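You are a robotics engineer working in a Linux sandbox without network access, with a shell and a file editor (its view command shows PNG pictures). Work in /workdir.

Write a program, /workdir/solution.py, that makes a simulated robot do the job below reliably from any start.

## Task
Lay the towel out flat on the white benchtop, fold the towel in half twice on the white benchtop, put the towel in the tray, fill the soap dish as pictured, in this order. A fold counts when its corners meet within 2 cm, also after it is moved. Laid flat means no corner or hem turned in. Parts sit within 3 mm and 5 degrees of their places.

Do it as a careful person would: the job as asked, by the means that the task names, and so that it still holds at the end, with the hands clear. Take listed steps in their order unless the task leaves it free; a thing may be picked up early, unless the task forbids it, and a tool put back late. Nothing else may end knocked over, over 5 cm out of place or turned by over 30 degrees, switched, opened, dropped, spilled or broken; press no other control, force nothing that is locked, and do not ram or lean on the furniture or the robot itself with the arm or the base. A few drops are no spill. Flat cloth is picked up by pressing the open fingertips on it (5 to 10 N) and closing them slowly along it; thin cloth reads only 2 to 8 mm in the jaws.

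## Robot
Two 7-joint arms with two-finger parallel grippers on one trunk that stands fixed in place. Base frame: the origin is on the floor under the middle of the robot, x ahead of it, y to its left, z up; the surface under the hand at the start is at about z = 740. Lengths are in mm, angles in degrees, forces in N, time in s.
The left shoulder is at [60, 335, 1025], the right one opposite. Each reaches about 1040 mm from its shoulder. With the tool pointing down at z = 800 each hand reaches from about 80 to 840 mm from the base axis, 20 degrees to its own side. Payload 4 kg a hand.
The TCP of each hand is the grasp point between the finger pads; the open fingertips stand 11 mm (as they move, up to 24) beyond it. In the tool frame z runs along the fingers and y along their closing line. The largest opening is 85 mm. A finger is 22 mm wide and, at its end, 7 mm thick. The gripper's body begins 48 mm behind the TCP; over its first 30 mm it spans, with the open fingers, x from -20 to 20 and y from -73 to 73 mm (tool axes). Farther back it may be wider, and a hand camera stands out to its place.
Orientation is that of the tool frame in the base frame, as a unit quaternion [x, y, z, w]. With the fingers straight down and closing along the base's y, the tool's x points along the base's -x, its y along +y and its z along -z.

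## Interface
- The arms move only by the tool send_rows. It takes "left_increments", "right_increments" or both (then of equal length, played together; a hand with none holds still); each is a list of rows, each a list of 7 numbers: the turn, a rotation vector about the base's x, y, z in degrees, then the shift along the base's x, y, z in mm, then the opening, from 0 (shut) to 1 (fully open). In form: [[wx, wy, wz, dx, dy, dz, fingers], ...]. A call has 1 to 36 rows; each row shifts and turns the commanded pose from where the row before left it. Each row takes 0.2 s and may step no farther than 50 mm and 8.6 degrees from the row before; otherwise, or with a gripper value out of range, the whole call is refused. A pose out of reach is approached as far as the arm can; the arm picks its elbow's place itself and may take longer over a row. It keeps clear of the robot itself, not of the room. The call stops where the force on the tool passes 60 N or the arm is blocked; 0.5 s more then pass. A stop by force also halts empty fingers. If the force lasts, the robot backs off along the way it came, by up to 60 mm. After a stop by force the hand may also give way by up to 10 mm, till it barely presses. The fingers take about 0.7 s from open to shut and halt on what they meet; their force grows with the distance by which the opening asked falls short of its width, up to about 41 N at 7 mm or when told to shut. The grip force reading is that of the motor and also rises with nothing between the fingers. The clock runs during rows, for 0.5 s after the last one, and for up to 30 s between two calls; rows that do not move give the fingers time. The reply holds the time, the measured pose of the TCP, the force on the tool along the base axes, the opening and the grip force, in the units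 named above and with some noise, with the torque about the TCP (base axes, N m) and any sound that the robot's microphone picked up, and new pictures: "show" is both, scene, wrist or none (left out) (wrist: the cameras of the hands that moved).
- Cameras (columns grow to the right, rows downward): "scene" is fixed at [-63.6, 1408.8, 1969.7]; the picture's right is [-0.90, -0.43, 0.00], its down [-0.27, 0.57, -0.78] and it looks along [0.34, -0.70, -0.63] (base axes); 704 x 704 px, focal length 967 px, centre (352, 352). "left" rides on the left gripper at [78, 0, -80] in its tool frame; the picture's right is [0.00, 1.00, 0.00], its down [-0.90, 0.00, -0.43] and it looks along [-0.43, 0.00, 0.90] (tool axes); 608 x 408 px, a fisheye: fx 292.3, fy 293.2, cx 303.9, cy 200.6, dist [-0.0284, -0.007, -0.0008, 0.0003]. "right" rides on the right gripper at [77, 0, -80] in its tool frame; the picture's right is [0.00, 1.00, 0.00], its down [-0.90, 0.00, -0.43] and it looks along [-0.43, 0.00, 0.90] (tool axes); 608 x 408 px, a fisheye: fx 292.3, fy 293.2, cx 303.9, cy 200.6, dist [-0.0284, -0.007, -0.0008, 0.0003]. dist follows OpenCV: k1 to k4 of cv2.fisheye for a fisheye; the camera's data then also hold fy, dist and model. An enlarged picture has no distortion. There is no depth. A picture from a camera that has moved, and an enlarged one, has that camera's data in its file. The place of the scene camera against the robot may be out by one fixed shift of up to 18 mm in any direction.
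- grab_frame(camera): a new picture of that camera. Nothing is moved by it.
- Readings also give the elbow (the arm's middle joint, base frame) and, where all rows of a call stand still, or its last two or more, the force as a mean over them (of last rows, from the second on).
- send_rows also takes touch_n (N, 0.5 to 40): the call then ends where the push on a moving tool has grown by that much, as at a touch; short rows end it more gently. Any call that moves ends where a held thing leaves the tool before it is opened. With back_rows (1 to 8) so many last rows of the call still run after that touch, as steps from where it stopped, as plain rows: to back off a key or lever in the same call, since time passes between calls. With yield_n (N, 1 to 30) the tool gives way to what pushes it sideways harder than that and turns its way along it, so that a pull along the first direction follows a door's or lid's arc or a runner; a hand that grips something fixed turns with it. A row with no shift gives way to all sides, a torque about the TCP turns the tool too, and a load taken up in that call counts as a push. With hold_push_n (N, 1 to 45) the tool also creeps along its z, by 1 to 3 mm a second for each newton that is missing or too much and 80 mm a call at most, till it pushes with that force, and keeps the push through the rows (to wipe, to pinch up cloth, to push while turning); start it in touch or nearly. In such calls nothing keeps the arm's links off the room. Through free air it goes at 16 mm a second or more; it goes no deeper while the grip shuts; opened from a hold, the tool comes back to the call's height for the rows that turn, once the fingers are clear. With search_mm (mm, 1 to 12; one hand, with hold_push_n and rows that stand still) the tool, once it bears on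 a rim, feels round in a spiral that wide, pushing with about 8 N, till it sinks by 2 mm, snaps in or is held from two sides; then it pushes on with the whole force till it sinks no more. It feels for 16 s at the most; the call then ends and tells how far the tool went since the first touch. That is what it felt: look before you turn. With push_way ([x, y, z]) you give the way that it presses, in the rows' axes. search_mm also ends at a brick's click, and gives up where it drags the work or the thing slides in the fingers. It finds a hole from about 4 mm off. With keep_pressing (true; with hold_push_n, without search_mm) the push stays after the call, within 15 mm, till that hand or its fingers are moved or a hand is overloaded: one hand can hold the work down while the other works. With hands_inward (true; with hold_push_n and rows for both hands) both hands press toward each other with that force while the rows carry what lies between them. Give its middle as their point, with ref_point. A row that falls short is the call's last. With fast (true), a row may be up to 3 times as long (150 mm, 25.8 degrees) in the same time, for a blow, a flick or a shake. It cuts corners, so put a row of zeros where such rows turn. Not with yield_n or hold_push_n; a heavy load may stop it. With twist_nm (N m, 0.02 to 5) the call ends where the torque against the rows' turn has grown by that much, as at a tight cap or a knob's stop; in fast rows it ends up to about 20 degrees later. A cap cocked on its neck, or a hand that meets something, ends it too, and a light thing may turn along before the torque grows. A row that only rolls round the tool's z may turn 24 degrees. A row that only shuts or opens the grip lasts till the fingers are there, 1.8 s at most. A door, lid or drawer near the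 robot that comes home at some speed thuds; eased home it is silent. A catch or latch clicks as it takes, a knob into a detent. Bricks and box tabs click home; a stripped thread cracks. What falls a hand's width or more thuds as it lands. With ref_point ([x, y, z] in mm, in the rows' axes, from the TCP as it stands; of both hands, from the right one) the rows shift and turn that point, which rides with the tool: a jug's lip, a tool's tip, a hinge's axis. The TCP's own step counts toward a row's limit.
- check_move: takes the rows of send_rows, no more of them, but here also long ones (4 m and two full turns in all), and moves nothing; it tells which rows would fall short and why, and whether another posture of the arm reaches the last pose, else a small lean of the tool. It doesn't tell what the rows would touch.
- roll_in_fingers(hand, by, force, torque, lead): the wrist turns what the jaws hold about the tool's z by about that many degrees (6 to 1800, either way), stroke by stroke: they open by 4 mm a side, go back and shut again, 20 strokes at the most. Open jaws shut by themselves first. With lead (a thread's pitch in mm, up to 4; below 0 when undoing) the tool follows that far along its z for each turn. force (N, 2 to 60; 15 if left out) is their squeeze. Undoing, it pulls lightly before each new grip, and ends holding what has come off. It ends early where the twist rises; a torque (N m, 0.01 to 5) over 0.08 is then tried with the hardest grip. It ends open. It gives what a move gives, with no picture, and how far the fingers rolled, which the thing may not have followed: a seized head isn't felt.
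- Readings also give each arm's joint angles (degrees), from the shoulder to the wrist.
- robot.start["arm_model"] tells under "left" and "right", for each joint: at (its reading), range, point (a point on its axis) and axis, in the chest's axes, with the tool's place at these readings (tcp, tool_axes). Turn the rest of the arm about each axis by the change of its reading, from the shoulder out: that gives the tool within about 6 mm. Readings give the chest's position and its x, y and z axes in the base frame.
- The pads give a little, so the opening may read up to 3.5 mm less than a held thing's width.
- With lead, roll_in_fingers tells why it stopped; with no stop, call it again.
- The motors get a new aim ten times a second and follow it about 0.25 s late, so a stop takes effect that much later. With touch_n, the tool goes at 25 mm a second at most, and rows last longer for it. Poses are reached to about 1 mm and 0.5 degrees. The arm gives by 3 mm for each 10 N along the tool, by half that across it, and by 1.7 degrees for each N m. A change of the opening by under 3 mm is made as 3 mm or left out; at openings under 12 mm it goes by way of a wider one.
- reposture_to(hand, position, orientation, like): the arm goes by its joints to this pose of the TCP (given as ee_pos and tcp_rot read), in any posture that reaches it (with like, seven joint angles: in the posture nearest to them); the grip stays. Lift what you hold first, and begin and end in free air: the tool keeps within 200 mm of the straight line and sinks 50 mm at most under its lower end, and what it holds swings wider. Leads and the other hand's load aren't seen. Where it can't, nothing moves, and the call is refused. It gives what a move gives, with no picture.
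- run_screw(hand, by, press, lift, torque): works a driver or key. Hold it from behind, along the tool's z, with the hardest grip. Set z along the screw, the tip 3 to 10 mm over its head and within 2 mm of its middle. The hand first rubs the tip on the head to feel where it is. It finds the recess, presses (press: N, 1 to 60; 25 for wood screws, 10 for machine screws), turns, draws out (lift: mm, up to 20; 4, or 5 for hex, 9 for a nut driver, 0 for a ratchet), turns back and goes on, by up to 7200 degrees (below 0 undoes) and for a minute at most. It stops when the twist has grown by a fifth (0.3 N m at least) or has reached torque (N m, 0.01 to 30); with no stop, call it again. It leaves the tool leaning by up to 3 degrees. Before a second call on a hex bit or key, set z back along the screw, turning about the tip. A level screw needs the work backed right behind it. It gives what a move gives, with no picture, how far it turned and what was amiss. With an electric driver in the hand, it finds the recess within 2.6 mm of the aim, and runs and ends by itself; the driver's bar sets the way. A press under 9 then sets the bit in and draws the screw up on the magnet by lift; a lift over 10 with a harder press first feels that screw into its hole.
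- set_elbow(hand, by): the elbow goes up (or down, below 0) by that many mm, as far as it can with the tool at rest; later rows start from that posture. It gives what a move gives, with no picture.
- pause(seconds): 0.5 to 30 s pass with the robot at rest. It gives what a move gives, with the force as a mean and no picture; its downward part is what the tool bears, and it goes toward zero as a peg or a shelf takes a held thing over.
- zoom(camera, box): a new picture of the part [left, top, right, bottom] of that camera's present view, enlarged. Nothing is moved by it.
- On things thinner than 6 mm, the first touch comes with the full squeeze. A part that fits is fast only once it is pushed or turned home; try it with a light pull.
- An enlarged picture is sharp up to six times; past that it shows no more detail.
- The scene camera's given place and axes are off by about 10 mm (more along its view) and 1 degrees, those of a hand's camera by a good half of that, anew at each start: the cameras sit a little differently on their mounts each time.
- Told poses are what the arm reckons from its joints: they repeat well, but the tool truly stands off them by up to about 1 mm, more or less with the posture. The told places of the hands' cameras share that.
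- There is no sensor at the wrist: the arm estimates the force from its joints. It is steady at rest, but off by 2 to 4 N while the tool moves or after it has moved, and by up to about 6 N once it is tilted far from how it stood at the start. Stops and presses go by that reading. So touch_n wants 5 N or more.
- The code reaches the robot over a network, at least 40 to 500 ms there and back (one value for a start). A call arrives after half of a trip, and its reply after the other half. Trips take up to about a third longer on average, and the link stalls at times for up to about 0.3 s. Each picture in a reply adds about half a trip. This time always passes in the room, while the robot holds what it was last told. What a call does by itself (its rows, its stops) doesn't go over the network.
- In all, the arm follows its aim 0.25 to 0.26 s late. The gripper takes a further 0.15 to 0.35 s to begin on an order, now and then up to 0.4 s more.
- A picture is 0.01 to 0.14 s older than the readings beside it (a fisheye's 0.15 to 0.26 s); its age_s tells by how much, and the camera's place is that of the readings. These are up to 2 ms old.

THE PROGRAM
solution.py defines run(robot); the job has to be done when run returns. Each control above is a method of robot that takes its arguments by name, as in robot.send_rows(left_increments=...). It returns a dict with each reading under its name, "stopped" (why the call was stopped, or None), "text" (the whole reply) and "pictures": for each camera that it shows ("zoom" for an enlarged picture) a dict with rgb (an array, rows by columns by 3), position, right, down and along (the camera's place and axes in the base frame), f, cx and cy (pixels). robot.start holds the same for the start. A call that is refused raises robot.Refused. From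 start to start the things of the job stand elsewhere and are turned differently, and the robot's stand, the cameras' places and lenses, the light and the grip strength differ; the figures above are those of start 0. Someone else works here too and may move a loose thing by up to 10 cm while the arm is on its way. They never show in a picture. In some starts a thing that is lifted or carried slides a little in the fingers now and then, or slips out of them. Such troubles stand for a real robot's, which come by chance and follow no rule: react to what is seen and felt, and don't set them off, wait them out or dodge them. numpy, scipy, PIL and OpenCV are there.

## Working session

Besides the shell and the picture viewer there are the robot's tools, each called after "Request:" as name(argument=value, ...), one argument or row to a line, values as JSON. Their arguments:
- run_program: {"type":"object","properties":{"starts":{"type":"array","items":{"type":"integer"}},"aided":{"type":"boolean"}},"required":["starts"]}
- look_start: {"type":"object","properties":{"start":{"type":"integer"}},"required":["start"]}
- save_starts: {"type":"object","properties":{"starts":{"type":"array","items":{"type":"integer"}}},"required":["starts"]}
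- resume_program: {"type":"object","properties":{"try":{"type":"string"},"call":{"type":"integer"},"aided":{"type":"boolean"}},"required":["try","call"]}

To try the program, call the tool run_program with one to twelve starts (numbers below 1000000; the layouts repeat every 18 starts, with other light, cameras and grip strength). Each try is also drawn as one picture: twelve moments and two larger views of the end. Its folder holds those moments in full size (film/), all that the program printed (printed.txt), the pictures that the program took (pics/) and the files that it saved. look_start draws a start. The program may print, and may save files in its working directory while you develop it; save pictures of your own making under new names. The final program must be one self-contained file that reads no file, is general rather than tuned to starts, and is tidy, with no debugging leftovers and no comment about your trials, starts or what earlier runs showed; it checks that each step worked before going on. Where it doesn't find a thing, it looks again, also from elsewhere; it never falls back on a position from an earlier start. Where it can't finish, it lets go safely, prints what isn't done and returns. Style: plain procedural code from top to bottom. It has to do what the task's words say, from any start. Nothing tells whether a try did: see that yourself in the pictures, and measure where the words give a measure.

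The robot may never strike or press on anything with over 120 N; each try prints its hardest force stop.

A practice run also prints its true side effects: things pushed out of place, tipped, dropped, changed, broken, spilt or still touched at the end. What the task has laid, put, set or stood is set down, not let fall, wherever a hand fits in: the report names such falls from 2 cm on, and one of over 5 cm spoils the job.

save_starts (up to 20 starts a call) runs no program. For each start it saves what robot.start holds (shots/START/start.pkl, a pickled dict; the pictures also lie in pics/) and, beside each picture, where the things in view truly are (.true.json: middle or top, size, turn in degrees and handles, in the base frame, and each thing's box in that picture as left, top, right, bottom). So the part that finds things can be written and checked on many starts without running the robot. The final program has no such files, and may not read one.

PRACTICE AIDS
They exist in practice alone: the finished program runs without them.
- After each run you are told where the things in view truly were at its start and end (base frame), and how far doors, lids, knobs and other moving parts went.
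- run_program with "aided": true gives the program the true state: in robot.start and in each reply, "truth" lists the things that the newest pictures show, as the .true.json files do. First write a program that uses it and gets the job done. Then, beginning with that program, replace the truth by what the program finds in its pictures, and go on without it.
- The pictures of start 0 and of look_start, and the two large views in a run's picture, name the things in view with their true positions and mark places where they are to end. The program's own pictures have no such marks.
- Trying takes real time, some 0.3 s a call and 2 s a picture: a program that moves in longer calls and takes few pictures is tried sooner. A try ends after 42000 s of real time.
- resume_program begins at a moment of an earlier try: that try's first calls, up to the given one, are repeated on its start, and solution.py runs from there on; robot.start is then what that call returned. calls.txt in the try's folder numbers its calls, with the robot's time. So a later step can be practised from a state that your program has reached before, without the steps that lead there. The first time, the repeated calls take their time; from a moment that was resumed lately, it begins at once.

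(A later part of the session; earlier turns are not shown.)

```bash
cd /workdir; ls; ls src dev runs; wc -l src/*.py; cat src/a_vision.py
```

```text
dev
pics
runs
shots
solution.py
src
start0
view
dev:
base.py
build.sh
corn.py
d_towel_013.py
dbg.py
e1.py
e2.py
e3.py
e4.py
e5.py
flat.sh
geo.py
last.sh
mock.py
mock2.py
mont.py
sheet.py
st11.py
state.py
t1.py
t2.py
t3.py
v1.py
v2.py
v3.py
v4.py
v5.py
v6.py
v7.py
x1.py
x2.py
x3.py
x3b.py

runs:
002_start0
003_start0
004_start0
005_start16
005_start4
005_start5
006_start12
006_start13
006_start16
006_start17
006_start4
006_start5
007_start0
007_start1
007_start12
007_start15
007_start16
007_start4
007_start5
007_start7
007_start8
008_start0
008_start1
008_start10
008_start11
008_start2
008_start3
008_start4
008_start5
008_start6
008_start7
008_start8
008_start9
009_start0
009_start1
009_start10
009_start11
009_start2
009_start3
009_start4
009_start5
009_start6
009_start7
009_start8
009_start9
010_start0
010_start1
010_start10
010_start11
010_start2
010_start3
010_start4
010_start5
010_start6
010_start7
010_start8
010_start9
011_start11
011_start12
011_start13
011_start14
011_start15
011_start16
011_start17
011_start4
011_start5
011_start6
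011_start7
011_start9
012_start7
013_start0
013_start1
013_start10
013_start11
013_start15
013_start2
013_start3
013_start4
013_start5
013_start7
013_start8
013_start9
014_start11
015_start11
016_start11
017_start11
018_start11

src:
a_vision.py
b_motion.py
c_parts.py
d_towel.py
e_run.py
  278 src/a_vision.py
  248 src/b_motion.py
  219 src/c_parts.py
  387 src/d_towel.py
   19 src/e_run.py
 1151 total
"""Lay the towel flat, fold it twice, put it in the tray, then fill the soap dish.

Lengths are in mm and angles in degrees, in the base frame. A "tip" is the lowest point of
the shut fingers. All looking is done with the right hand's camera.
"""
import cv2
import numpy as np
from scipy.optimize import least_squares
from scipy.spatial.transform import Rotation

BENCH = 740.0
SHORT, LONG, DIAGONAL = 300.0, 400.0, 500.0
HANDS = ('left', 'right')
SIDE = {'left': 1, 'right': -1}
SHOULDER = {'left': np.array([60.0, 335, 1025]), 'right': np.array([60.0, -335, 1025])}
# Of each part: radius and height of the rim that it shows from above, its tint against the bench,
# the width that is gripped, how far the jaws squeeze it and how high their tips stand on it,
# how far it enters the dish's mouth before it is let go, and how high its foot sits in the dish.
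PARTS = {
    'soap': dict(radius=24.0, height=16, rim=15.0, tint=(0.36, 1.05), grip=48, squeeze=4, hold=7.0, enters=7.0, seat=27),
    'grid': dict(radius=29.0, height=12, rim=12.0, tint=(0.27, 0.42), grip=58, squeeze=4, hold=5.5, enters=5.5, seat=5),
    'loofah': dict(radius=27.2, height=10, rim=8.0, tint=(0.0, 0.16), grip=55, squeeze=5, hold=4.0, enters=4.0, seat=17),
    'dish': dict(radius=35.0, height=50, rim=50.0, tint=(-0.55, -0.05), grip=70, squeeze=5, hold=25.0),
    'lid': dict(radius=35.0, height=29, rim=8.0, tint=(-0.55, -0.05), grip=20, squeeze=6, hold=16.0, enters=5.0, seat=45),
}

# What the program knows: the robot, its last reply, the openings asked, the camera's correction.
S = {}


class Mishap(Exception):
    """A move or a grip went wrong; the step may be tried again."""


class GiveUp(Exception):
    """A step cannot be finished."""


# ---------------------------------------------------------------- geometry

def vec(*values):
    return np.array(values, float)


def length(v):
    return float(np.linalg.norm(v))


def unit(v):
    return np.asarray(v, float) / max(length(v), 1e-9)


def heading(v):
    return float(np.degrees(np.arctan2(v[1], v[0])))


def along(angle):
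    return vec(np.cos(np.radians(angle)), np.sin(np.radians(angle)))


def across(v):
    return vec(-v[1], v[0])


def wrap(angle, period=360):
    return (angle + period / 2) % period - period / 2


# ---------------------------------------------------------------- pictures

def project(picture, points, mount=None):
    """Pixels of base-frame points; mount is the camera's shift and turn in the tool frame."""
    mount = S['mount'] if mount is None else mount
    tool = picture['tool']
    axes = np.array([picture['right'], picture['down'], picture['along']], float)
    axes = Rotation.from_rotvec(tool.apply(mount[3:]), degrees=True).apply(axes)
    rays = (np.asarray(points, float) - picture['position'] - tool.apply(mount[:3])) @ axes.T
    x, y, z = np.moveaxis(rays, -1, 0)
    if 'dist' in picture:
        radius = np.hypot(x, y) + 1e-9
        theta = np.arctan2(radius, z)
        scale = theta * (1 + sum(k * theta ** (2 * i + 2) for i, k in enumerate(picture['dist']))) / radius
    else:
        scale = 1 / np.maximum(z, 1e-3)
    return np.stack([picture['cx'] + picture['f'] * scale * x,
                     picture['cy'] + picture.get('fy', picture['f']) * scale * y], -1)


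def sample(picture, points):
    """Redness, yellowness (both against the bench) and brightness at a grid of points; nan if unseen."""
    pixels = project(picture, points).astype(np.float32)
    rgb = cv2.remap(picture['rgb'].astype(np.float32), pixels[..., 0], pixels[..., 1], cv2.INTER_LINEAR,
                    borderValue=(np.nan,) * 3)
    red, green, blue = np.moveaxis(np.log(rgb + 10), -1, 0)
    return np.stack([red - green - S['white'][0], green - blue - S['white'][1], green], -1).astype(np.float32)


def plan_view(picture, low, high, height, step):
    """The picture seen from above on a level plane: rows run along x, columns along y."""
    x, y = np.meshgrid(np.arange(low[0], high[0], step), np.arange(low[1], high[1], step), indexing='ij')
    return sample(picture, np.stack([x, y, np.full_like(x, BENCH + height, float)], -1))


def slopes(view, blur):
    smooth = cv2.GaussianBlur(view, (0, 0), blur) * np.float32([1.5, 1.5, 1])
    return [np.nan_to_num(np.gradient(smooth, axis=k)) for k in (0, 1)]


def biggest_outline(mask, low, step):
    """Outline of the mask's biggest patch as base-frame points, or None."""
    mask = cv2.morphologyEx(mask.astype(np.uint8), cv2.MORPH_OPEN, np.ones((3, 3), np.uint8))
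    outlines = cv2.findContours(mask, cv2.RETR_EXTERNAL, cv2.CHAIN_APPROX_NONE)[0]
    if not outlines:
        return None
    return (max(outlines, key=cv2.contourArea)[:, 0, ::-1] * step + np.asarray(low)).astype(np.float32)


def cloth_mask(view):
    return (view[..., 0] > 0.21) & (view[..., 1] < 0.36 * view[..., 0] + 0.02) & (view[..., 1] > -0.08)


def wood_mask(view):
    return (view[..., 0] > 0.12) & (view[..., 1] > 0.36 * view[..., 0] + 0.02)


def ring_fit(view, radius, step):
    """For each place, the share of a circle round it that runs along an edge."""
    gx, gy = slopes(view, 1.0)
    power = (gx ** 2 + gy ** 2).sum(-1)
    power = 0.6 * power + 0.4 * cv2.dilate(power, np.ones((7, 7), np.uint8)) + 0.008 ** 2
    reach = int(radius / step) + 4
    x, y = np.mgrid[-reach:reach + 1, -reach:reach + 1]
    ring = np.exp(-0.5 * (np.hypot(x, y) - radius / step) ** 2)
    ring /= ring.sum()
    angle = 2 * np.arctan2(y, x)
    return (cv2.filter2D((gx ** 2 - gy ** 2).sum(-1) / power, -1, ring * np.cos(angle))
            + cv2.filter2D(2 * (gx * gy).sum(-1) / power, -1, ring * np.sin(angle)))


def disc_mean(image, radius, hole):
    reach = int(radius)
    x, y = np.mgrid[-reach:reach + 1, -reach:reach + 1]
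    disc = ((hole <= np.hypot(x, y)) & (np.hypot(x, y) <= radius)).astype(np.float32)
    return cv2.filter2D(np.nan_to_num(image), -1, disc / disc.sum())


def spot_part(picture, name, low, high, step, lift=0.0, taken=()):
    """The likeliest place of a part within a box, and how well it fits there (up to about 1)."""
    part = PARTS[name]
    low, high = np.asarray(low) - 45, np.asarray(high) + 45
    view = plan_view(picture, low, high, part['rim'] + lift, step)
    fit = ring_fit(view, part['radius'], step)
    if name == 'dish':
        fit = 0.55 * (fit + ring_fit(view, part['radius'] - 4.5, step))
    if name == 'lid':
        fit = 0.75 * fit + 0.35 * ring_fit(plan_view(picture, low, high, 28 + lift, step), 10, step)
    tint = disc_mean(view[..., :2], (part['radius'] - 1) / step, 30 / step if name == 'dish' else 0)
    own = vec(*part['tint'])
    share = tint @ own / (own @ own)
    off = np.abs(tint @ across(unit(own)))
    weakest = 0.15 if name in ('dish', 'lid') else 0.45
    fit = fit * np.clip(share / weakest, 0, 1) * np.clip(3.2 - share, 0, 1)
    fit = fit * np.clip(2 - off / (0.05 + 0.22 * length(own)), 0, 1)
    for place in taken:
        cv2.circle(fit, tuple(int(i) for i in ((place - low) / step)[::-1]), int(40 / step), 0, -1)
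    margin = int(45 / step)
    fit = fit[margin:-margin, margin:-margin]
    best = np.unravel_index(fit.argmax(), fit.shape)
    return low + (np.array(best) + margin) * step, float(fit[best])


def fit_rim(picture, name, centre, lift=0.0):
    """The middle of a part to a fraction of a mm, from its outline along 90 spokes."""
    part = PARTS[name]
    spokes = np.array([along(a) for a in range(0, 360, 4)])
    soft = name == 'loofah'
    terms = np.c_[spokes, np.ones(90), soft * np.array([along(2 * a) for a in range(0, 360, 4)])]
    for width in (4.0, 3.0) if soft else (3.0, 1.5):
        radii = part['radius'] + np.arange(-width, width + 0.01, 0.1)
        wall_seen = spokes @ (picture['position'][:2] - centre) > part['radius']
        heights = BENCH + lift + np.where(wall_seen & (name != 'dish'), 1, part['rim'])
        points = np.zeros((len(spokes), len(radii), 3))
        points[..., :2] = centre + spokes[:, None] * radii[:, None]
        points[..., 2] = heights[:, None]
        view = cv2.GaussianBlur(sample(picture, points), (0, 0), 2.5, sigmaY=0.7)
        weights = (0, 1, 0) if name == 'soap' else (1.5, 1.5, 1)
        edges = np.nan_to_num(np.linalg.norm(np.gradient(view, axis=1) * weights, axis=-1))
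        found = radii[edges.argmax(1)] - part['radius']
        fit = least_squares(lambda p: terms @ p - found, np.zeros(5), loss='cauchy', f_scale=0.25 + 0.25 * soft)
        centre = centre + fit.x[:2]
    return centre, float(np.mean(np.abs(fit.fun) < 0.6 + 0.4 * soft))


def first_line(view, start, least):
    """Going down from row start, the first row along which a straight edge crosses most of the view."""
    slope = cv2.blur(slopes(view, 0.8)[0], (31, 1))
    crest = np.linalg.norm(slope - cv2.blur(slope, (1, 15)), axis=-1)
    share = np.clip(crest / 0.012, 0, 1).mean(1)
    hits = [row for row in range(min(start, len(share) - 1), 6, -1) if share[row] > least]
    if not hits:
        return None
    return hits[0] - 6 + int(np.linalg.norm(slope, axis=-1).mean(1)[hits[0] - 6:hits[0] + 1].argmax())


def find_tray(picture, low, high):
    """Middle of the tray and heading of its long side, or None."""
    view = cv2.blur(plan_view(picture, low, high, 24, 2.0), (3, 3))
    wood = cv2.morphologyEx(wood_mask(view).astype(np.uint8), cv2.MORPH_OPEN, np.ones((5, 5), np.uint8))
    outline = biggest_outline(cv2.morphologyEx(wood, cv2.MORPH_CLOSE, np.ones((9, 9), np.uint8)), low, 2.0)
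    if outline is None:
        return None
    centre, size, angle = cv2.minAreaRect(outline)
    if not (205 < min(size) < 255 and 255 < max(size) < 305):
        return None
    return vec(*centre), wrap(angle + (90 if size[1] > size[0] else 0), 180)


def fit_mount(sights, guess):
    """The camera's shift and turn on the hand that make all sights of the soap agree."""
    def misses(p):
        soap = vec(p[6], p[7], BENCH + 8)
        errors = [(project(picture, soap, p[:6]) - pixel) * length(soap - picture['position']) / picture['f'] / 0.3
                  for picture, pixel in sights]
        return np.r_[np.ravel(errors), p[:3] / 5, p[3:6] / 0.5]
    fit = least_squares(misses, np.r_[np.zeros(6), guess])
    return fit.x[:6], 0.3 * float(np.abs(fit.fun[:-6]).max())


def fit_leg(points):
    """A straight line through points that run away from a corner: its middle, way and worst miss."""
    middle = points.mean(0)
    way = np.linalg.svd(points - middle)[2][0]
    way = way * np.sign(way @ (points[-1] - points[0]))
    return middle, way, float(np.abs((points - middle) @ across(way)).max())


def find_corners(outline, creases, low):
    """Tips of the outline. 'sure' tells how much each looks like a bare corner of the towel."""
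    steps = np.r_[0, np.cumsum(np.linalg.norm(np.diff(outline, axis=0), axis=1))]
    line = np.stack([np.interp(np.arange(steps[-1]), steps, outline[:, k]) for k in (0, 1)], -1)
    line = sum(np.roll(line, k, 0) for k in range(-2, 3)) / 5
    back, ahead = np.roll(line, 18, 0) - line, np.roll(line, -18, 0) - line
    angles = np.abs(wrap(np.degrees(np.arctan2(*back.T[::-1]) - np.arctan2(*ahead.T[::-1]))))
    corners = []
    for i in np.flatnonzero(angles < 130):
        if angles[i] > angles.take(range(i - 20, i + 21), mode='wrap').min():
            continue
        if cv2.pointPolygonTest(outline, tuple(map(float, line[i] + (back[i] + ahead[i]) / 2)), False) < 0:
            continue
        legs = [fit_leg(line.take(i + sign * np.arange(7, 42), 0, mode='wrap')) for sign in (1, -1)]
        (p, u, miss_u), (q, v, miss_v) = legs
        angle = np.degrees(np.arccos(np.clip(u @ v, -1, 1)))
        point = p + u * ((q - p) @ across(v)) / (u @ across(v)) if 50 < angle < 130 else line[i]
        wedge = np.array([line[i] + a * u + b * v for a in range(7, 48, 2) for b in range(7, 48, 2) if min(a, b) < 36])
        cells = np.clip((wedge - low).astype(int), 0, np.array(creases.shape) - 1)
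        flaws = vec((angle - 90) / 16, max(miss_u, miss_v) / 3.5, length(point - line[i]) / 8,
                    np.percentile(creases[cells[:, 0], cells[:, 1]], 97) / 0.07)
        corners.append(dict(point=point if length(point - line[i]) < 6 else line[i], legs=(u, v),
                            inward=unit(u + v), sure=float(np.exp(-flaws @ flaws)),
                            square=abs(angle - 90) < 24 and length(point - line[i]) < 7))
    return corners


def edge_share(towel, a, b):
    """How much of the way from a to b runs along a visible edge: a hem that nothing lies over."""
    way = unit(b - a)
    points = a + np.linspace(40, 290, 64)[:, None, None] * way + np.arange(-14, 15)[:, None] * across(way)
    cells = np.clip((points - towel['low']).astype(int), 0, np.array(towel['edges'].shape) - 1)
    return float(np.clip(towel['edges'][cells[..., 0], cells[..., 1]].max(1) / 0.04, 0, 1).mean())


def fit_rectangle(outline):
    """The outline's bounding rectangle: middle, way of its long side, size, and its widest gap to the cloth."""
    box = cv2.boxPoints(cv2.minAreaRect(outline)).astype(float)
    sides = sorted((box[1] - box[0], box[2] - box[1]), key=length)
    rim = [box[k] + (box[k - 1] - box[k]) * t for k in range(4) for t in np.arange(0, 1, 0.05)]
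    gap = max(-cv2.pointPolygonTest(outline, tuple(map(float, p)), True) for p in rim)
    return dict(middle=box.mean(0), way=unit(sides[1]), size=vec(length(sides[0]), length(sides[1])), gap=gap)
```

```bash
cd /workdir; cat src/b_motion.py src/c_parts.py
```

```text
# ---------------------------------------------------------------- moving

def pose(hand):
    return vec(*S['reply'][hand + '_ee_pos']), Rotation.from_quat(S['reply'][hand + '_tcp_rot'])


def width_of(hand):
    return S['reply'][hand + '_width']


def finger_reach(width):
    """How far the fingertips stand beyond the TCP at this opening."""
    return np.sqrt(57.15 ** 2 - (width / 2 - 5.2) ** 2) - 32.5


def tip_of(hand):
    """Place of the fingertips, with their height over the bench."""
    position, turn = pose(hand)
    return position + turn.apply([0, 0, finger_reach(width_of(hand))]) - [0, 0, BENCH]


def middle_yaw(hand, place):
    """The yaw in the middle of the last joint's range. The fingers close along yaw + 90."""
    return heading(np.asarray(place)[:2] - SHOULDER[hand][:2]) - 10 * SIDE[hand] + 180


def yaw_of(hand):
    position, turn = pose(hand)
    middle = middle_yaw(hand, position)
    return middle + wrap(heading(turn.apply([0, 1, 0])) - 90 - middle)


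def yaw_to_close(hand, place, way, later_turn=0.0):
    """Of the two yaws that close the fingers along a way, the one that leaves room for a later turn."""
    middle = middle_yaw(hand, place) - later_turn / 2
    return middle + wrap(heading(way) - 90 - middle, 180)


def within_reach(hand, position, fingers):
    """Whether the arm, elbow up, reaches this TCP position with the fingers pointing this way."""
    arm = position - 310 * fingers - SHOULDER[hand]
    if not 256 < length(arm) < 715:
        return False
    bend = np.arccos(np.clip((length(arm) ** 2 + 314 ** 2 - 420 ** 2) / (2 * 314 * length(arm)), -1, 1))
    rise = np.arcsin(unit(arm)[2]) - bend
    return vec(*(unit(arm[:2]) * np.cos(rise)), np.sin(rise)) @ fingers > np.cos(np.radians(111))


def hand_pose(hand, tip, yaw, lean=(0.0, 0.0), width=0.0, level=False):
    """TCP pose that puts the lowest fingertip at tip, with the wrist leaning the way of lean by its length.

    The wrist leans further toward the shoulder, or away from it, where the arm would not reach.
    With level, it leans only so that both fingertips stay equally high.
    """
    tip = vec(*tip) + [0, 0, BENCH]
    middle = middle_yaw(hand, tip)
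    yaw = np.clip(yaw, middle - 145, middle + 145)
    homeward = unit((SHOULDER[hand] - tip)[:2]) * (1 if length((SHOULDER[hand] - tip)[:2]) > 380 else -1)
    for extra in range(76):
        tilt = homeward * extra + lean
        if level:
            tilt = along(yaw) * (tilt @ along(yaw))
        turn = (Rotation.from_rotvec([-tilt[1], tilt[0], 0], degrees=True)
                * Rotation.from_euler('yz', [180, yaw], degrees=True))
        axes = turn.as_matrix()
        position = tip - axes[:, 2] * finger_reach(width) + [0, 0, 11 * abs(axes[2, 0]) + 7 * abs(axes[2, 1])]
        if within_reach(hand, position, axes[:, 2]):
            break
    return position, turn


def lean_at(hand, place, other=None):
    """Leans that keep the hand off what stands at the back of the bench, and off the other hand."""
    back = np.interp(place[0] - S['edge'], (210, 300), (0, 20))
    aside = 0 if other is None else np.interp(abs(other[1] - place[1]), (60, 260), (27, 0))
    return vec(-back, SIDE[hand] * aside)


def move(paths, step=45.0, rows=1, rest=0, **options):
    """Drive each hand through its list of (position, turn, opening); None keeps what was."""
    now = {hand: (*pose(hand), S['asked'][hand]) for hand in paths}
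    plan = {hand: [] for hand in paths}
    for goals in zip(*paths.values()):
        legs = {}
        for hand, goal in zip(paths, goals):
            old = now[hand]
            new = now[hand] = tuple(o if g is None else g for g, o in zip(goal, old))
            legs[hand] = ((new[1] * old[1].inv()).as_rotvec(degrees=True), new[0] - old[0], old[2], new[2])
        count = max(rows, *(int(np.ceil(max(length(w) / 8.3, length(d) / step))) for w, d, _, _ in legs.values()))
        for hand, (w, d, first, last) in legs.items():
            plan[hand] += [[*w / count, *d / count, (first + (last - first) * (i + 1) / count) / 85]
                           for i in range(count)]
    for hand in paths:
        S['asked'][hand] = now[hand][2]
        plan[hand] = np.array(plan[hand] + [[0] * 6 + [now[hand][2] / 85]] * rest, float).tolist()
    for first in range(0, len(plan[hand]), 36):
        S['reply'] = S['robot'].send_rows(**{h + '_increments': plan[h][first:first + 36] for h in paths}, **options)
        if S['reply']['stopped']:
            break
    if options:
        return bool(S['reply']['stopped'])
    for hand in paths:
        if length(pose(hand)[0] - now[hand][0]) > 20:
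            raise Mishap(f"the {hand} hand did not get there: {S['reply']['stopped'] or 'out of reach'}")
    return False


def shift(hands, by, **options):
    return move({hand: [(pose(hand)[0] + by, None, None)] for hand in hands}, **options)


def grip(hands, width, **options):
    return move({hand: [(None, None, width)] for hand in hands}, **options)


def travel(goals, clear=110.0):
    """Take hands over everything on the bench to their goals (tip, yaw, lean, width, level)."""
    paths = {}
    for hand, (tip, yaw, lean, width, level) in goals.items():
        start, first_yaw = tip_of(hand), yaw_of(hand)
        up = vec(*start[:2], max(start[2], clear))
        over = vec(*tip[:2], max(tip[2], clear))
        halfway = (up + over) / 2
        paths[hand] = [(pose(hand)[0] + up - start, None, None),
                       (*hand_pose(hand, halfway, (first_yaw + yaw) / 2, lean_at(hand, halfway)), width),
                       (*hand_pose(hand, over, yaw, lean, width, level), width),
                       (*hand_pose(hand, tip, yaw, lean, width, level), width)]
    move(paths)


def parked(hand):
    return vec(330, 580 * SIDE[hand], 340), 180, vec(0, 0), 85, False


def posture_for(hand, position, turn):
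    """Joint angles for a pose with the elbow up and the last joint near the middle of its range."""
    model = S['robot'].start['arm_model'][hand]
    bearing = heading(position - SHOULDER[hand])
    joints = vec(-SIDE[hand] * bearing, 40, -20, 70, 10, 70, SIDE[hand] * bearing)
    for _ in range(60):
        spin, offset, axes, points = np.eye(3), vec(*S['robot'].start['chest position']), [], []
        for axis, point, angle in zip(model['axis'], model['point'], joints - model['at']):
            axes.append(spin @ axis)
            points.append(spin @ point + offset)
            own = Rotation.from_rotvec(unit(axis) * angle, degrees=True).as_matrix()
            spin, offset = spin @ own, offset + spin @ (point - own @ point)
        tcp = spin @ model['tcp'] + offset
        twist = turn * Rotation.from_matrix(spin @ np.array(model['tool_axes']).T).inv()
        jacobian = np.array([np.r_[np.cross(a, tcp - p), 300 * a] for a, p in zip(axes, points)]).T
        jacobian[:, 2] = 0
        change = np.degrees(np.linalg.solve(jacobian.T @ jacobian + 100 * np.eye(7),
                                            jacobian.T @ np.r_[position - tcp, 300 * twist.as_rotvec()]))
        joints += change / max(1, np.abs(change).max() / 15)
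    return joints


def take_posture(hand, goal):
    position, turn = hand_pose(hand, *goal)
    S['reply'] = S['robot'].reposture_to(hand=hand, position=position.tolist(), orientation=turn.as_quat().tolist(),
                                         like=posture_for(hand, position, turn).tolist())


# ---------------------------------------------------------------- looking

def photo(box=None):
    """A picture from the right hand: the whole view, or a box of it enlarged."""
    if box is None:
        picture = S['robot'].grab_frame(camera='right')['pictures']['right']
    else:
        picture = S['robot'].zoom(camera='right', box=[int(v) for v in box])['pictures']['zoom']
    return dict(picture, position=vec(*picture['position']), tool=pose('right')[1])


def close_up(whole, place, height, radius):
    """An enlarged picture of what lies round a place."""
    point = vec(*place, BENCH + height)
    half = int(np.clip(radius * whole['f'] / length(point - whole['position']), 36, 150))
    middle = np.clip(project(whole, point), half, np.array(whole['rgb'].shape[1::-1]) - half).astype(int)
    return photo(np.r_[middle - half, middle + half])


def look_down(place, height):
    """Hold the camera high over a place; gives the whole view and its middle enlarged."""
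    travel({'right': (vec(place[0] - 50, place[1], height), 180, vec(-13, 0), 85, False)})
    return photo(), photo([152, 0, 456, 304])


def survey():
    """Find the bench's front and right edges, the towel and the tray."""
    for x, y in ((490, -80), (430, -40), (540, -130)):
        travel({'right': (vec(x, y, 480), 180, vec(-18, 0), 85, False)})
        picture, low = photo(), vec(150, -700)
        S['white'] = vec(0, 0)
        S['white'] = np.nanmedian(plan_view(picture, (450, -400), (750, 400), 0, 4.0)[..., :2], axis=(0, 1))
        view = plan_view(picture, low, (950, 700), 0, 2.0)
        towel = biggest_outline(cloth_mask(view), low, 2.0)
        if towel is None:
            continue
        row, column = ((towel.min(0) - low) / 2).astype(int)
        front = first_line(view[:, 150:550], row, 0.72)
        right = front and first_line(view[front + 10:front + 160].swapaxes(0, 1).copy(), column - 80, 0.95)
        tray = right and find_tray(picture, (low[0] + 2 * front, towel[:, 1].mean()), (1000, 700))
        if tray:
            S['edge'], S['right end'] = low + (2 * front, 2 * right)
            S['tray'], S['towel'] = tray, towel
            return picture
    raise GiveUp('the bench, the towel and the tray were not all found')


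def find_parts():
    """Where the soap dish's loose parts lie, seen from high up."""
    low, high = vec(S['edge'] + 20, S['right end'] + 20), vec(S['edge'] + 520, S['right end'] + 640)
    missing = [name for name in PARTS if name not in S['fitted']]
    taken = []
    for dx, dy in ((200, 250), (150, 150), (260, 380)):
        picture = look_down((S['edge'] + dx, S['right end'] + dy), 400)[1]
        for name in list(missing):
            place, fit = spot_part(picture, name, low, high, 1.0, taken=taken)
            if fit > 0.45:
                S['parts'][name] = place
                taken.append(place)
                missing.remove(name)
        if not missing:
            return
    raise GiveUp('not found: ' + ', '.join(missing))


def calibrate():
    """Work out how the right camera sits on its hand, by looking at the soap from five sides."""
    for _ in range(3):
        soap, pictures = S['parts']['soap'], []
        x = min(soap[0] - 50, S['edge'] + 150)
        for tip, yaw, lean in (((x, soap[1] + 230, 340), 180, -13), ((x, soap[1] - 200, 340), 180, -13),
                               ((*soap, 120), 270, 0), ((*soap, 120), 180, 0), ((*soap, 120), 90, 0)):
            travel({'right': (vec(*tip), yaw, vec(lean, 0), 85, False)})
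            pictures.append(close_up(photo(), soap, 8, 70))
        for _ in range(2):
            places = [spot_part(picture, 'soap', soap - 30, soap + 30, 0.7)[0] for picture in pictures]
            sights = [(picture, project(picture, vec(*fit_rim(picture, 'soap', place)[0], BENCH + 8)))
                      for picture, place in zip(pictures, places)]
            S['mount'], miss = fit_mount(sights, soap)
        if miss < 0.8:
            return
        S['mount'] = np.zeros(6)
        find_parts()
    raise GiveUp('the camera could not be calibrated')


# ---------------------------------------------------------------- the soap dish's parts

def tray_outline():
    middle, bearing = S['tray']
    u = along(bearing)
    return np.float32([middle + 138 * a * u + 113 * b * across(u) for a, b in ((1, 1), (1, -1), (-1, -1), (-1, 1))])


def room_at(place, without):
    """Distance from a place to the nearest other part, or to the towel."""
    gaps = [length(place - other) - PARTS[name]['radius'] for name, other in S['parts'].items() if name != without]
    return min(gaps + [-cv2.pointPolygonTest(S['towel'], tuple(map(float, place)), True)])


def best_yaw(name, places):
    """The yaw that leaves the fingers and the camera most room at all these places."""
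    def merit(yaw):
        out = PARTS[name]['grip'] / 2 + 14
        room = min(room_at(place + sign * out * along(yaw + 90), name) for place in places for sign in (1, -1))
        camera = max(place[0] - 100 * along(yaw)[0] for place in places) - S['edge']
        tilt = max(length(hand_pose('right', (*place, 60), yaw, level=True)[1].apply([0, 0, 57])[:2])
                   for place in places)
        return min(room, 28) - 0.2 * max(0, camera - 380) - tilt - abs(yaw - 180) / 100
    return max(range(75, 286, 15), key=merit)


def hover_camera(place, yaw, height, width):
    """Hold the right camera straight over a place and take the whole view."""
    travel({'right': (vec(*(place + 78 * along(yaw)), height), yaw, vec(0, 0), width, False)}, clear=95)
    return photo()


def measure(whole, name, guess, lift=0.0, within=35):
    """The exact middle of a part that should lie near guess, or None."""
    picture = close_up(whole, guess, PARTS[name]['rim'] + lift, 80)
    place, fit = spot_part(picture, name, guess - within, guess + within, 0.7, lift)
    if fit < (0.15 if name == 'loofah' else 0.3):
        return None
    place, share = fit_rim(picture, name, place, lift)
    return place if share > 0.5 else None


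def pick_part(name, goal):
    """Grip a part by its top. Gives the yaw, and how far the middle of the part's foot is from the TCP."""
    part = PARTS[name]
    yaw = best_yaw(name, [S['parts'][name], goal])
    wide = min(part['grip'] + 16, 85)
    place = measure(hover_camera(S['parts'][name], yaw, 110, wide), name, S['parts'][name])
    if place is None:
        raise Mishap(f'the {name} is not where it was')
    S['parts'][name] = place
    turn = hand_pose('right', (*place, 100), yaw, level=True)[1]
    fingers = turn.apply([0, 0, finger_reach(part['grip'])])
    position = vec(*place, BENCH + part['hold']) - fingers
    move({'right': [(position + [0, 0, 95], turn, wide), (position + [0, 0, 56 - part['hold']], turn, wide)]})
    if move({'right': [(position, turn, wide)]}, step=5, touch_n=10):
        raise Mishap(f'the fingers met something beside the {name}')
    grip(['right'], part['grip'] - part['squeeze'], rows=3, rest=3)
    S['held'] = name
    check_part()
    return yaw, vec(*place, BENCH) - pose('right')[0]


def check_part():
    """A hard part keeps the jaws wider than asked for as long as it is between them."""
    name = S['held']
    empty = name != 'loofah' and width_of('right') < S['asked']['right'] + 1.5
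    if empty or 'left the tool' in str(S['reply']['stopped']):
        S['held'] = None
        raise Mishap(f'the {name} is not in the fingers')


def clearance(name, start, goal):
    """How high a part must be lifted to pass what lies between two places."""
    path = np.linspace(start, goal, 40)
    heights = [PARTS[other]['height'] + 12 for other, place in S['parts'].items() if other != name
               and np.linalg.norm(path - place, axis=1).min() < PARTS[name]['radius'] + PARTS[other]['radius'] + 16]
    on_towel = max(cv2.pointPolygonTest(S['towel'], tuple(map(float, p)), True) for p in path[8:]) > -45
    return max(heights + [85 if on_towel else 10])


def carry_part(offset, goal, lift):
    """Take the held part's foot over a place, at this height above the bench."""
    here = pose('right')[0]
    there = vec(*goal, BENCH + lift) - offset
    try:
        move({'right': [(vec(*here[:2], max(here[2], there[2])), None, None),
                        (vec(*there[:2], max(here[2], there[2])), None, None), (there, None, None)]}, step=25)
    finally:
        check_part()


def offset_in_hand(name, offset):
    """Where the held part really sits in the fingers; it may have slid or been lost."""
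    foot = pose('right')[0] + offset
    place = measure(photo(), name, foot[:2], foot[2] - BENCH, 12)
    if place is None:
        raise Mishap(f'the {name} is not seen in the fingers')
    return vec(*place, foot[2]) - pose('right')[0]


def let_go_of_part():
    """Open and rise; a part that is still held is first set down where there is room."""
    name, S['held'] = S['held'], None
    if name and tip_of('right')[2] > PARTS[name]['hold'] + 3:
        place = free_place(name, S['right end'] + 450, tip_of('right')[:2])
        here = tip_of('right')
        move({'right': [(pose('right')[0] + vec(*(spot - here[:2]), height - here[2]), None, None)
                        for spot, height in ((here[:2], 100), (place, 100), (place, PARTS[name]['hold'] + 20))]})
        shift(['right'], vec(0, 0, -20), step=4, touch_n=8)
        S['parts'][name] = place
    grip(['right'], min(85, width_of('right') + 14), rows=2, rest=2)
    shift(['right'], vec(0, 0, max(0, 100 - tip_of('right')[2])), step=30)


def move_part(name, goal):
    offset = pick_part(name, goal)[1]
    lift = clearance(name, S['parts'][name], goal)
    carry_part(offset, goal, lift)
    if shift(['right'], vec(0, 0, -lift), step=5, touch_n=8) and pose('right')[0][2] + offset[2] > BENCH + 9:
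        check_part()
        raise Mishap(f'something lies where the {name} was to go')
    S['held'], S['parts'][name] = None, goal
    let_go_of_part()


def free_place(name, leftmost, near):
    """A roomy place on the bench for a part, no further left than leftmost."""
    places = [vec(x, y) for x in np.arange(S['edge'] + 45, S['edge'] + 311, 8)
              for y in np.arange(S['right end'] + 42, max(leftmost, S['right end'] + 43), 8)
              if length((x, y) - SHOULDER['right'][:2]) < 675
              and (name == 'dish' or length((x, y) - S['dish home']) > 60)]
    places = sorted(places, key=lambda p: min(room_at(p, name), 65) - 0.01 * length(p - near) - 0.03 * p[1])
    return max(places[::-1][:200], key=lambda p: min(room_at(p, name), 65) - 0.1 * clearance(name, near, p))


def put_dish_back():
    home = S['dish home']
    for _ in range(5):
        find_parts()
        goal = max((home + r * along(a) for r in (0, 15, 30) for a in range(0, 360, 30)),
                   key=lambda p: min(room_at(p, 'dish'), 55))
        if length(S['parts']['dish'] - home) < 40 or room_at(goal, 'dish') < 42:
            return
        try:
            move_part('dish', goal)
        except Mishap:
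            let_go_of_part()


def make_room():
    """Move parts that lie where the towel is to be spread to the right end of the bench."""
    for _ in range(12):
        limits = {name: S['left end'] - (590 if name == 'dish' else 555) for name in PARTS}
        inside = [name for name, place in S['parts'].items()
                  if place[1] > limits[name] + 8 and place[0] < S['edge'] + 410]
        if not inside:
            return
        name = 'dish' if 'dish' in inside else min(inside, key=lambda n: S['parts'][n][1])
        try:
            move_part(name, free_place(name, limits[name], S['parts'][name]))
            if len(inside) == 1:
                find_parts()
        except Mishap:
            let_go_of_part()
            find_parts()
    raise GiveUp('no room could be made for the towel')


def insert_part(name):
    """Carry a part to the dish, lower it into the mouth and let go."""
    part, dish = PARTS[name], S['parts']['dish']
    yaw, offset = pick_part(name, dish)
    rim = BENCH + PARTS['dish']['rim']
    carry_part(offset, dish + 78 * along(yaw), rim + 30 - BENCH)
    dish = measure(photo(), 'dish', dish)
    if dish is None:
        raise Mishap('the dish is not where it was')
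    S['parts']['dish'] = dish
    offset = offset_in_hand(name, offset)
    position = vec(*dish, rim) - offset
    move({'right': [(position + [0, 0, 25], None, None), (position + [0, 0, 5], None, None)]}, step=25)
    move({'right': [(position + [0, 0, 3], None, None)]})
    shift(['right'], vec(0, 0, -part['enters'] - 6), step=2, touch_n=7)
    entered = position[2] - pose('right')[0][2]
    if not part['enters'] - 2.5 < entered < part['enters'] + 2.5:
        raise Mishap(f'the {name} did not go into the dish')
    if name == 'lid':
        shift(['right'], vec(0, 0, 0), rows=5, hold_push_n=12)
    else:
        shift(['right'], vec(0, 0, 1.5))
    S['held'] = None
    let_go_of_part()
    return yaw


def look_in_dish(name, yaw):
    dish = S['parts']['dish']
    whole = hover_camera(dish, yaw, 130, 85)
    picture = close_up(whole, dish, 50, 60)
    top = PARTS[name]['seat'] + PARTS[name]['rim']
    return np.nanmedian(plan_view(picture, dish - 14, dish + 14, top, 0.5), axis=(0, 1)), spot_part(picture, name, dish - 10, dish + 10, 0.7, PARTS[name]['seat'])


def fill_dish():
    for name in ('grid', 'loofah', 'soap', 'lid'):
        for _ in range(6):
            try:
                look_in_dish(name, insert_part(name))
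                break
            except Mishap:
                let_go_of_part()
                find_parts()
        else:
            raise GiveUp(f'the {name} could not be put in')
        S['fitted'].append(name)
        del S['parts'][name]
```

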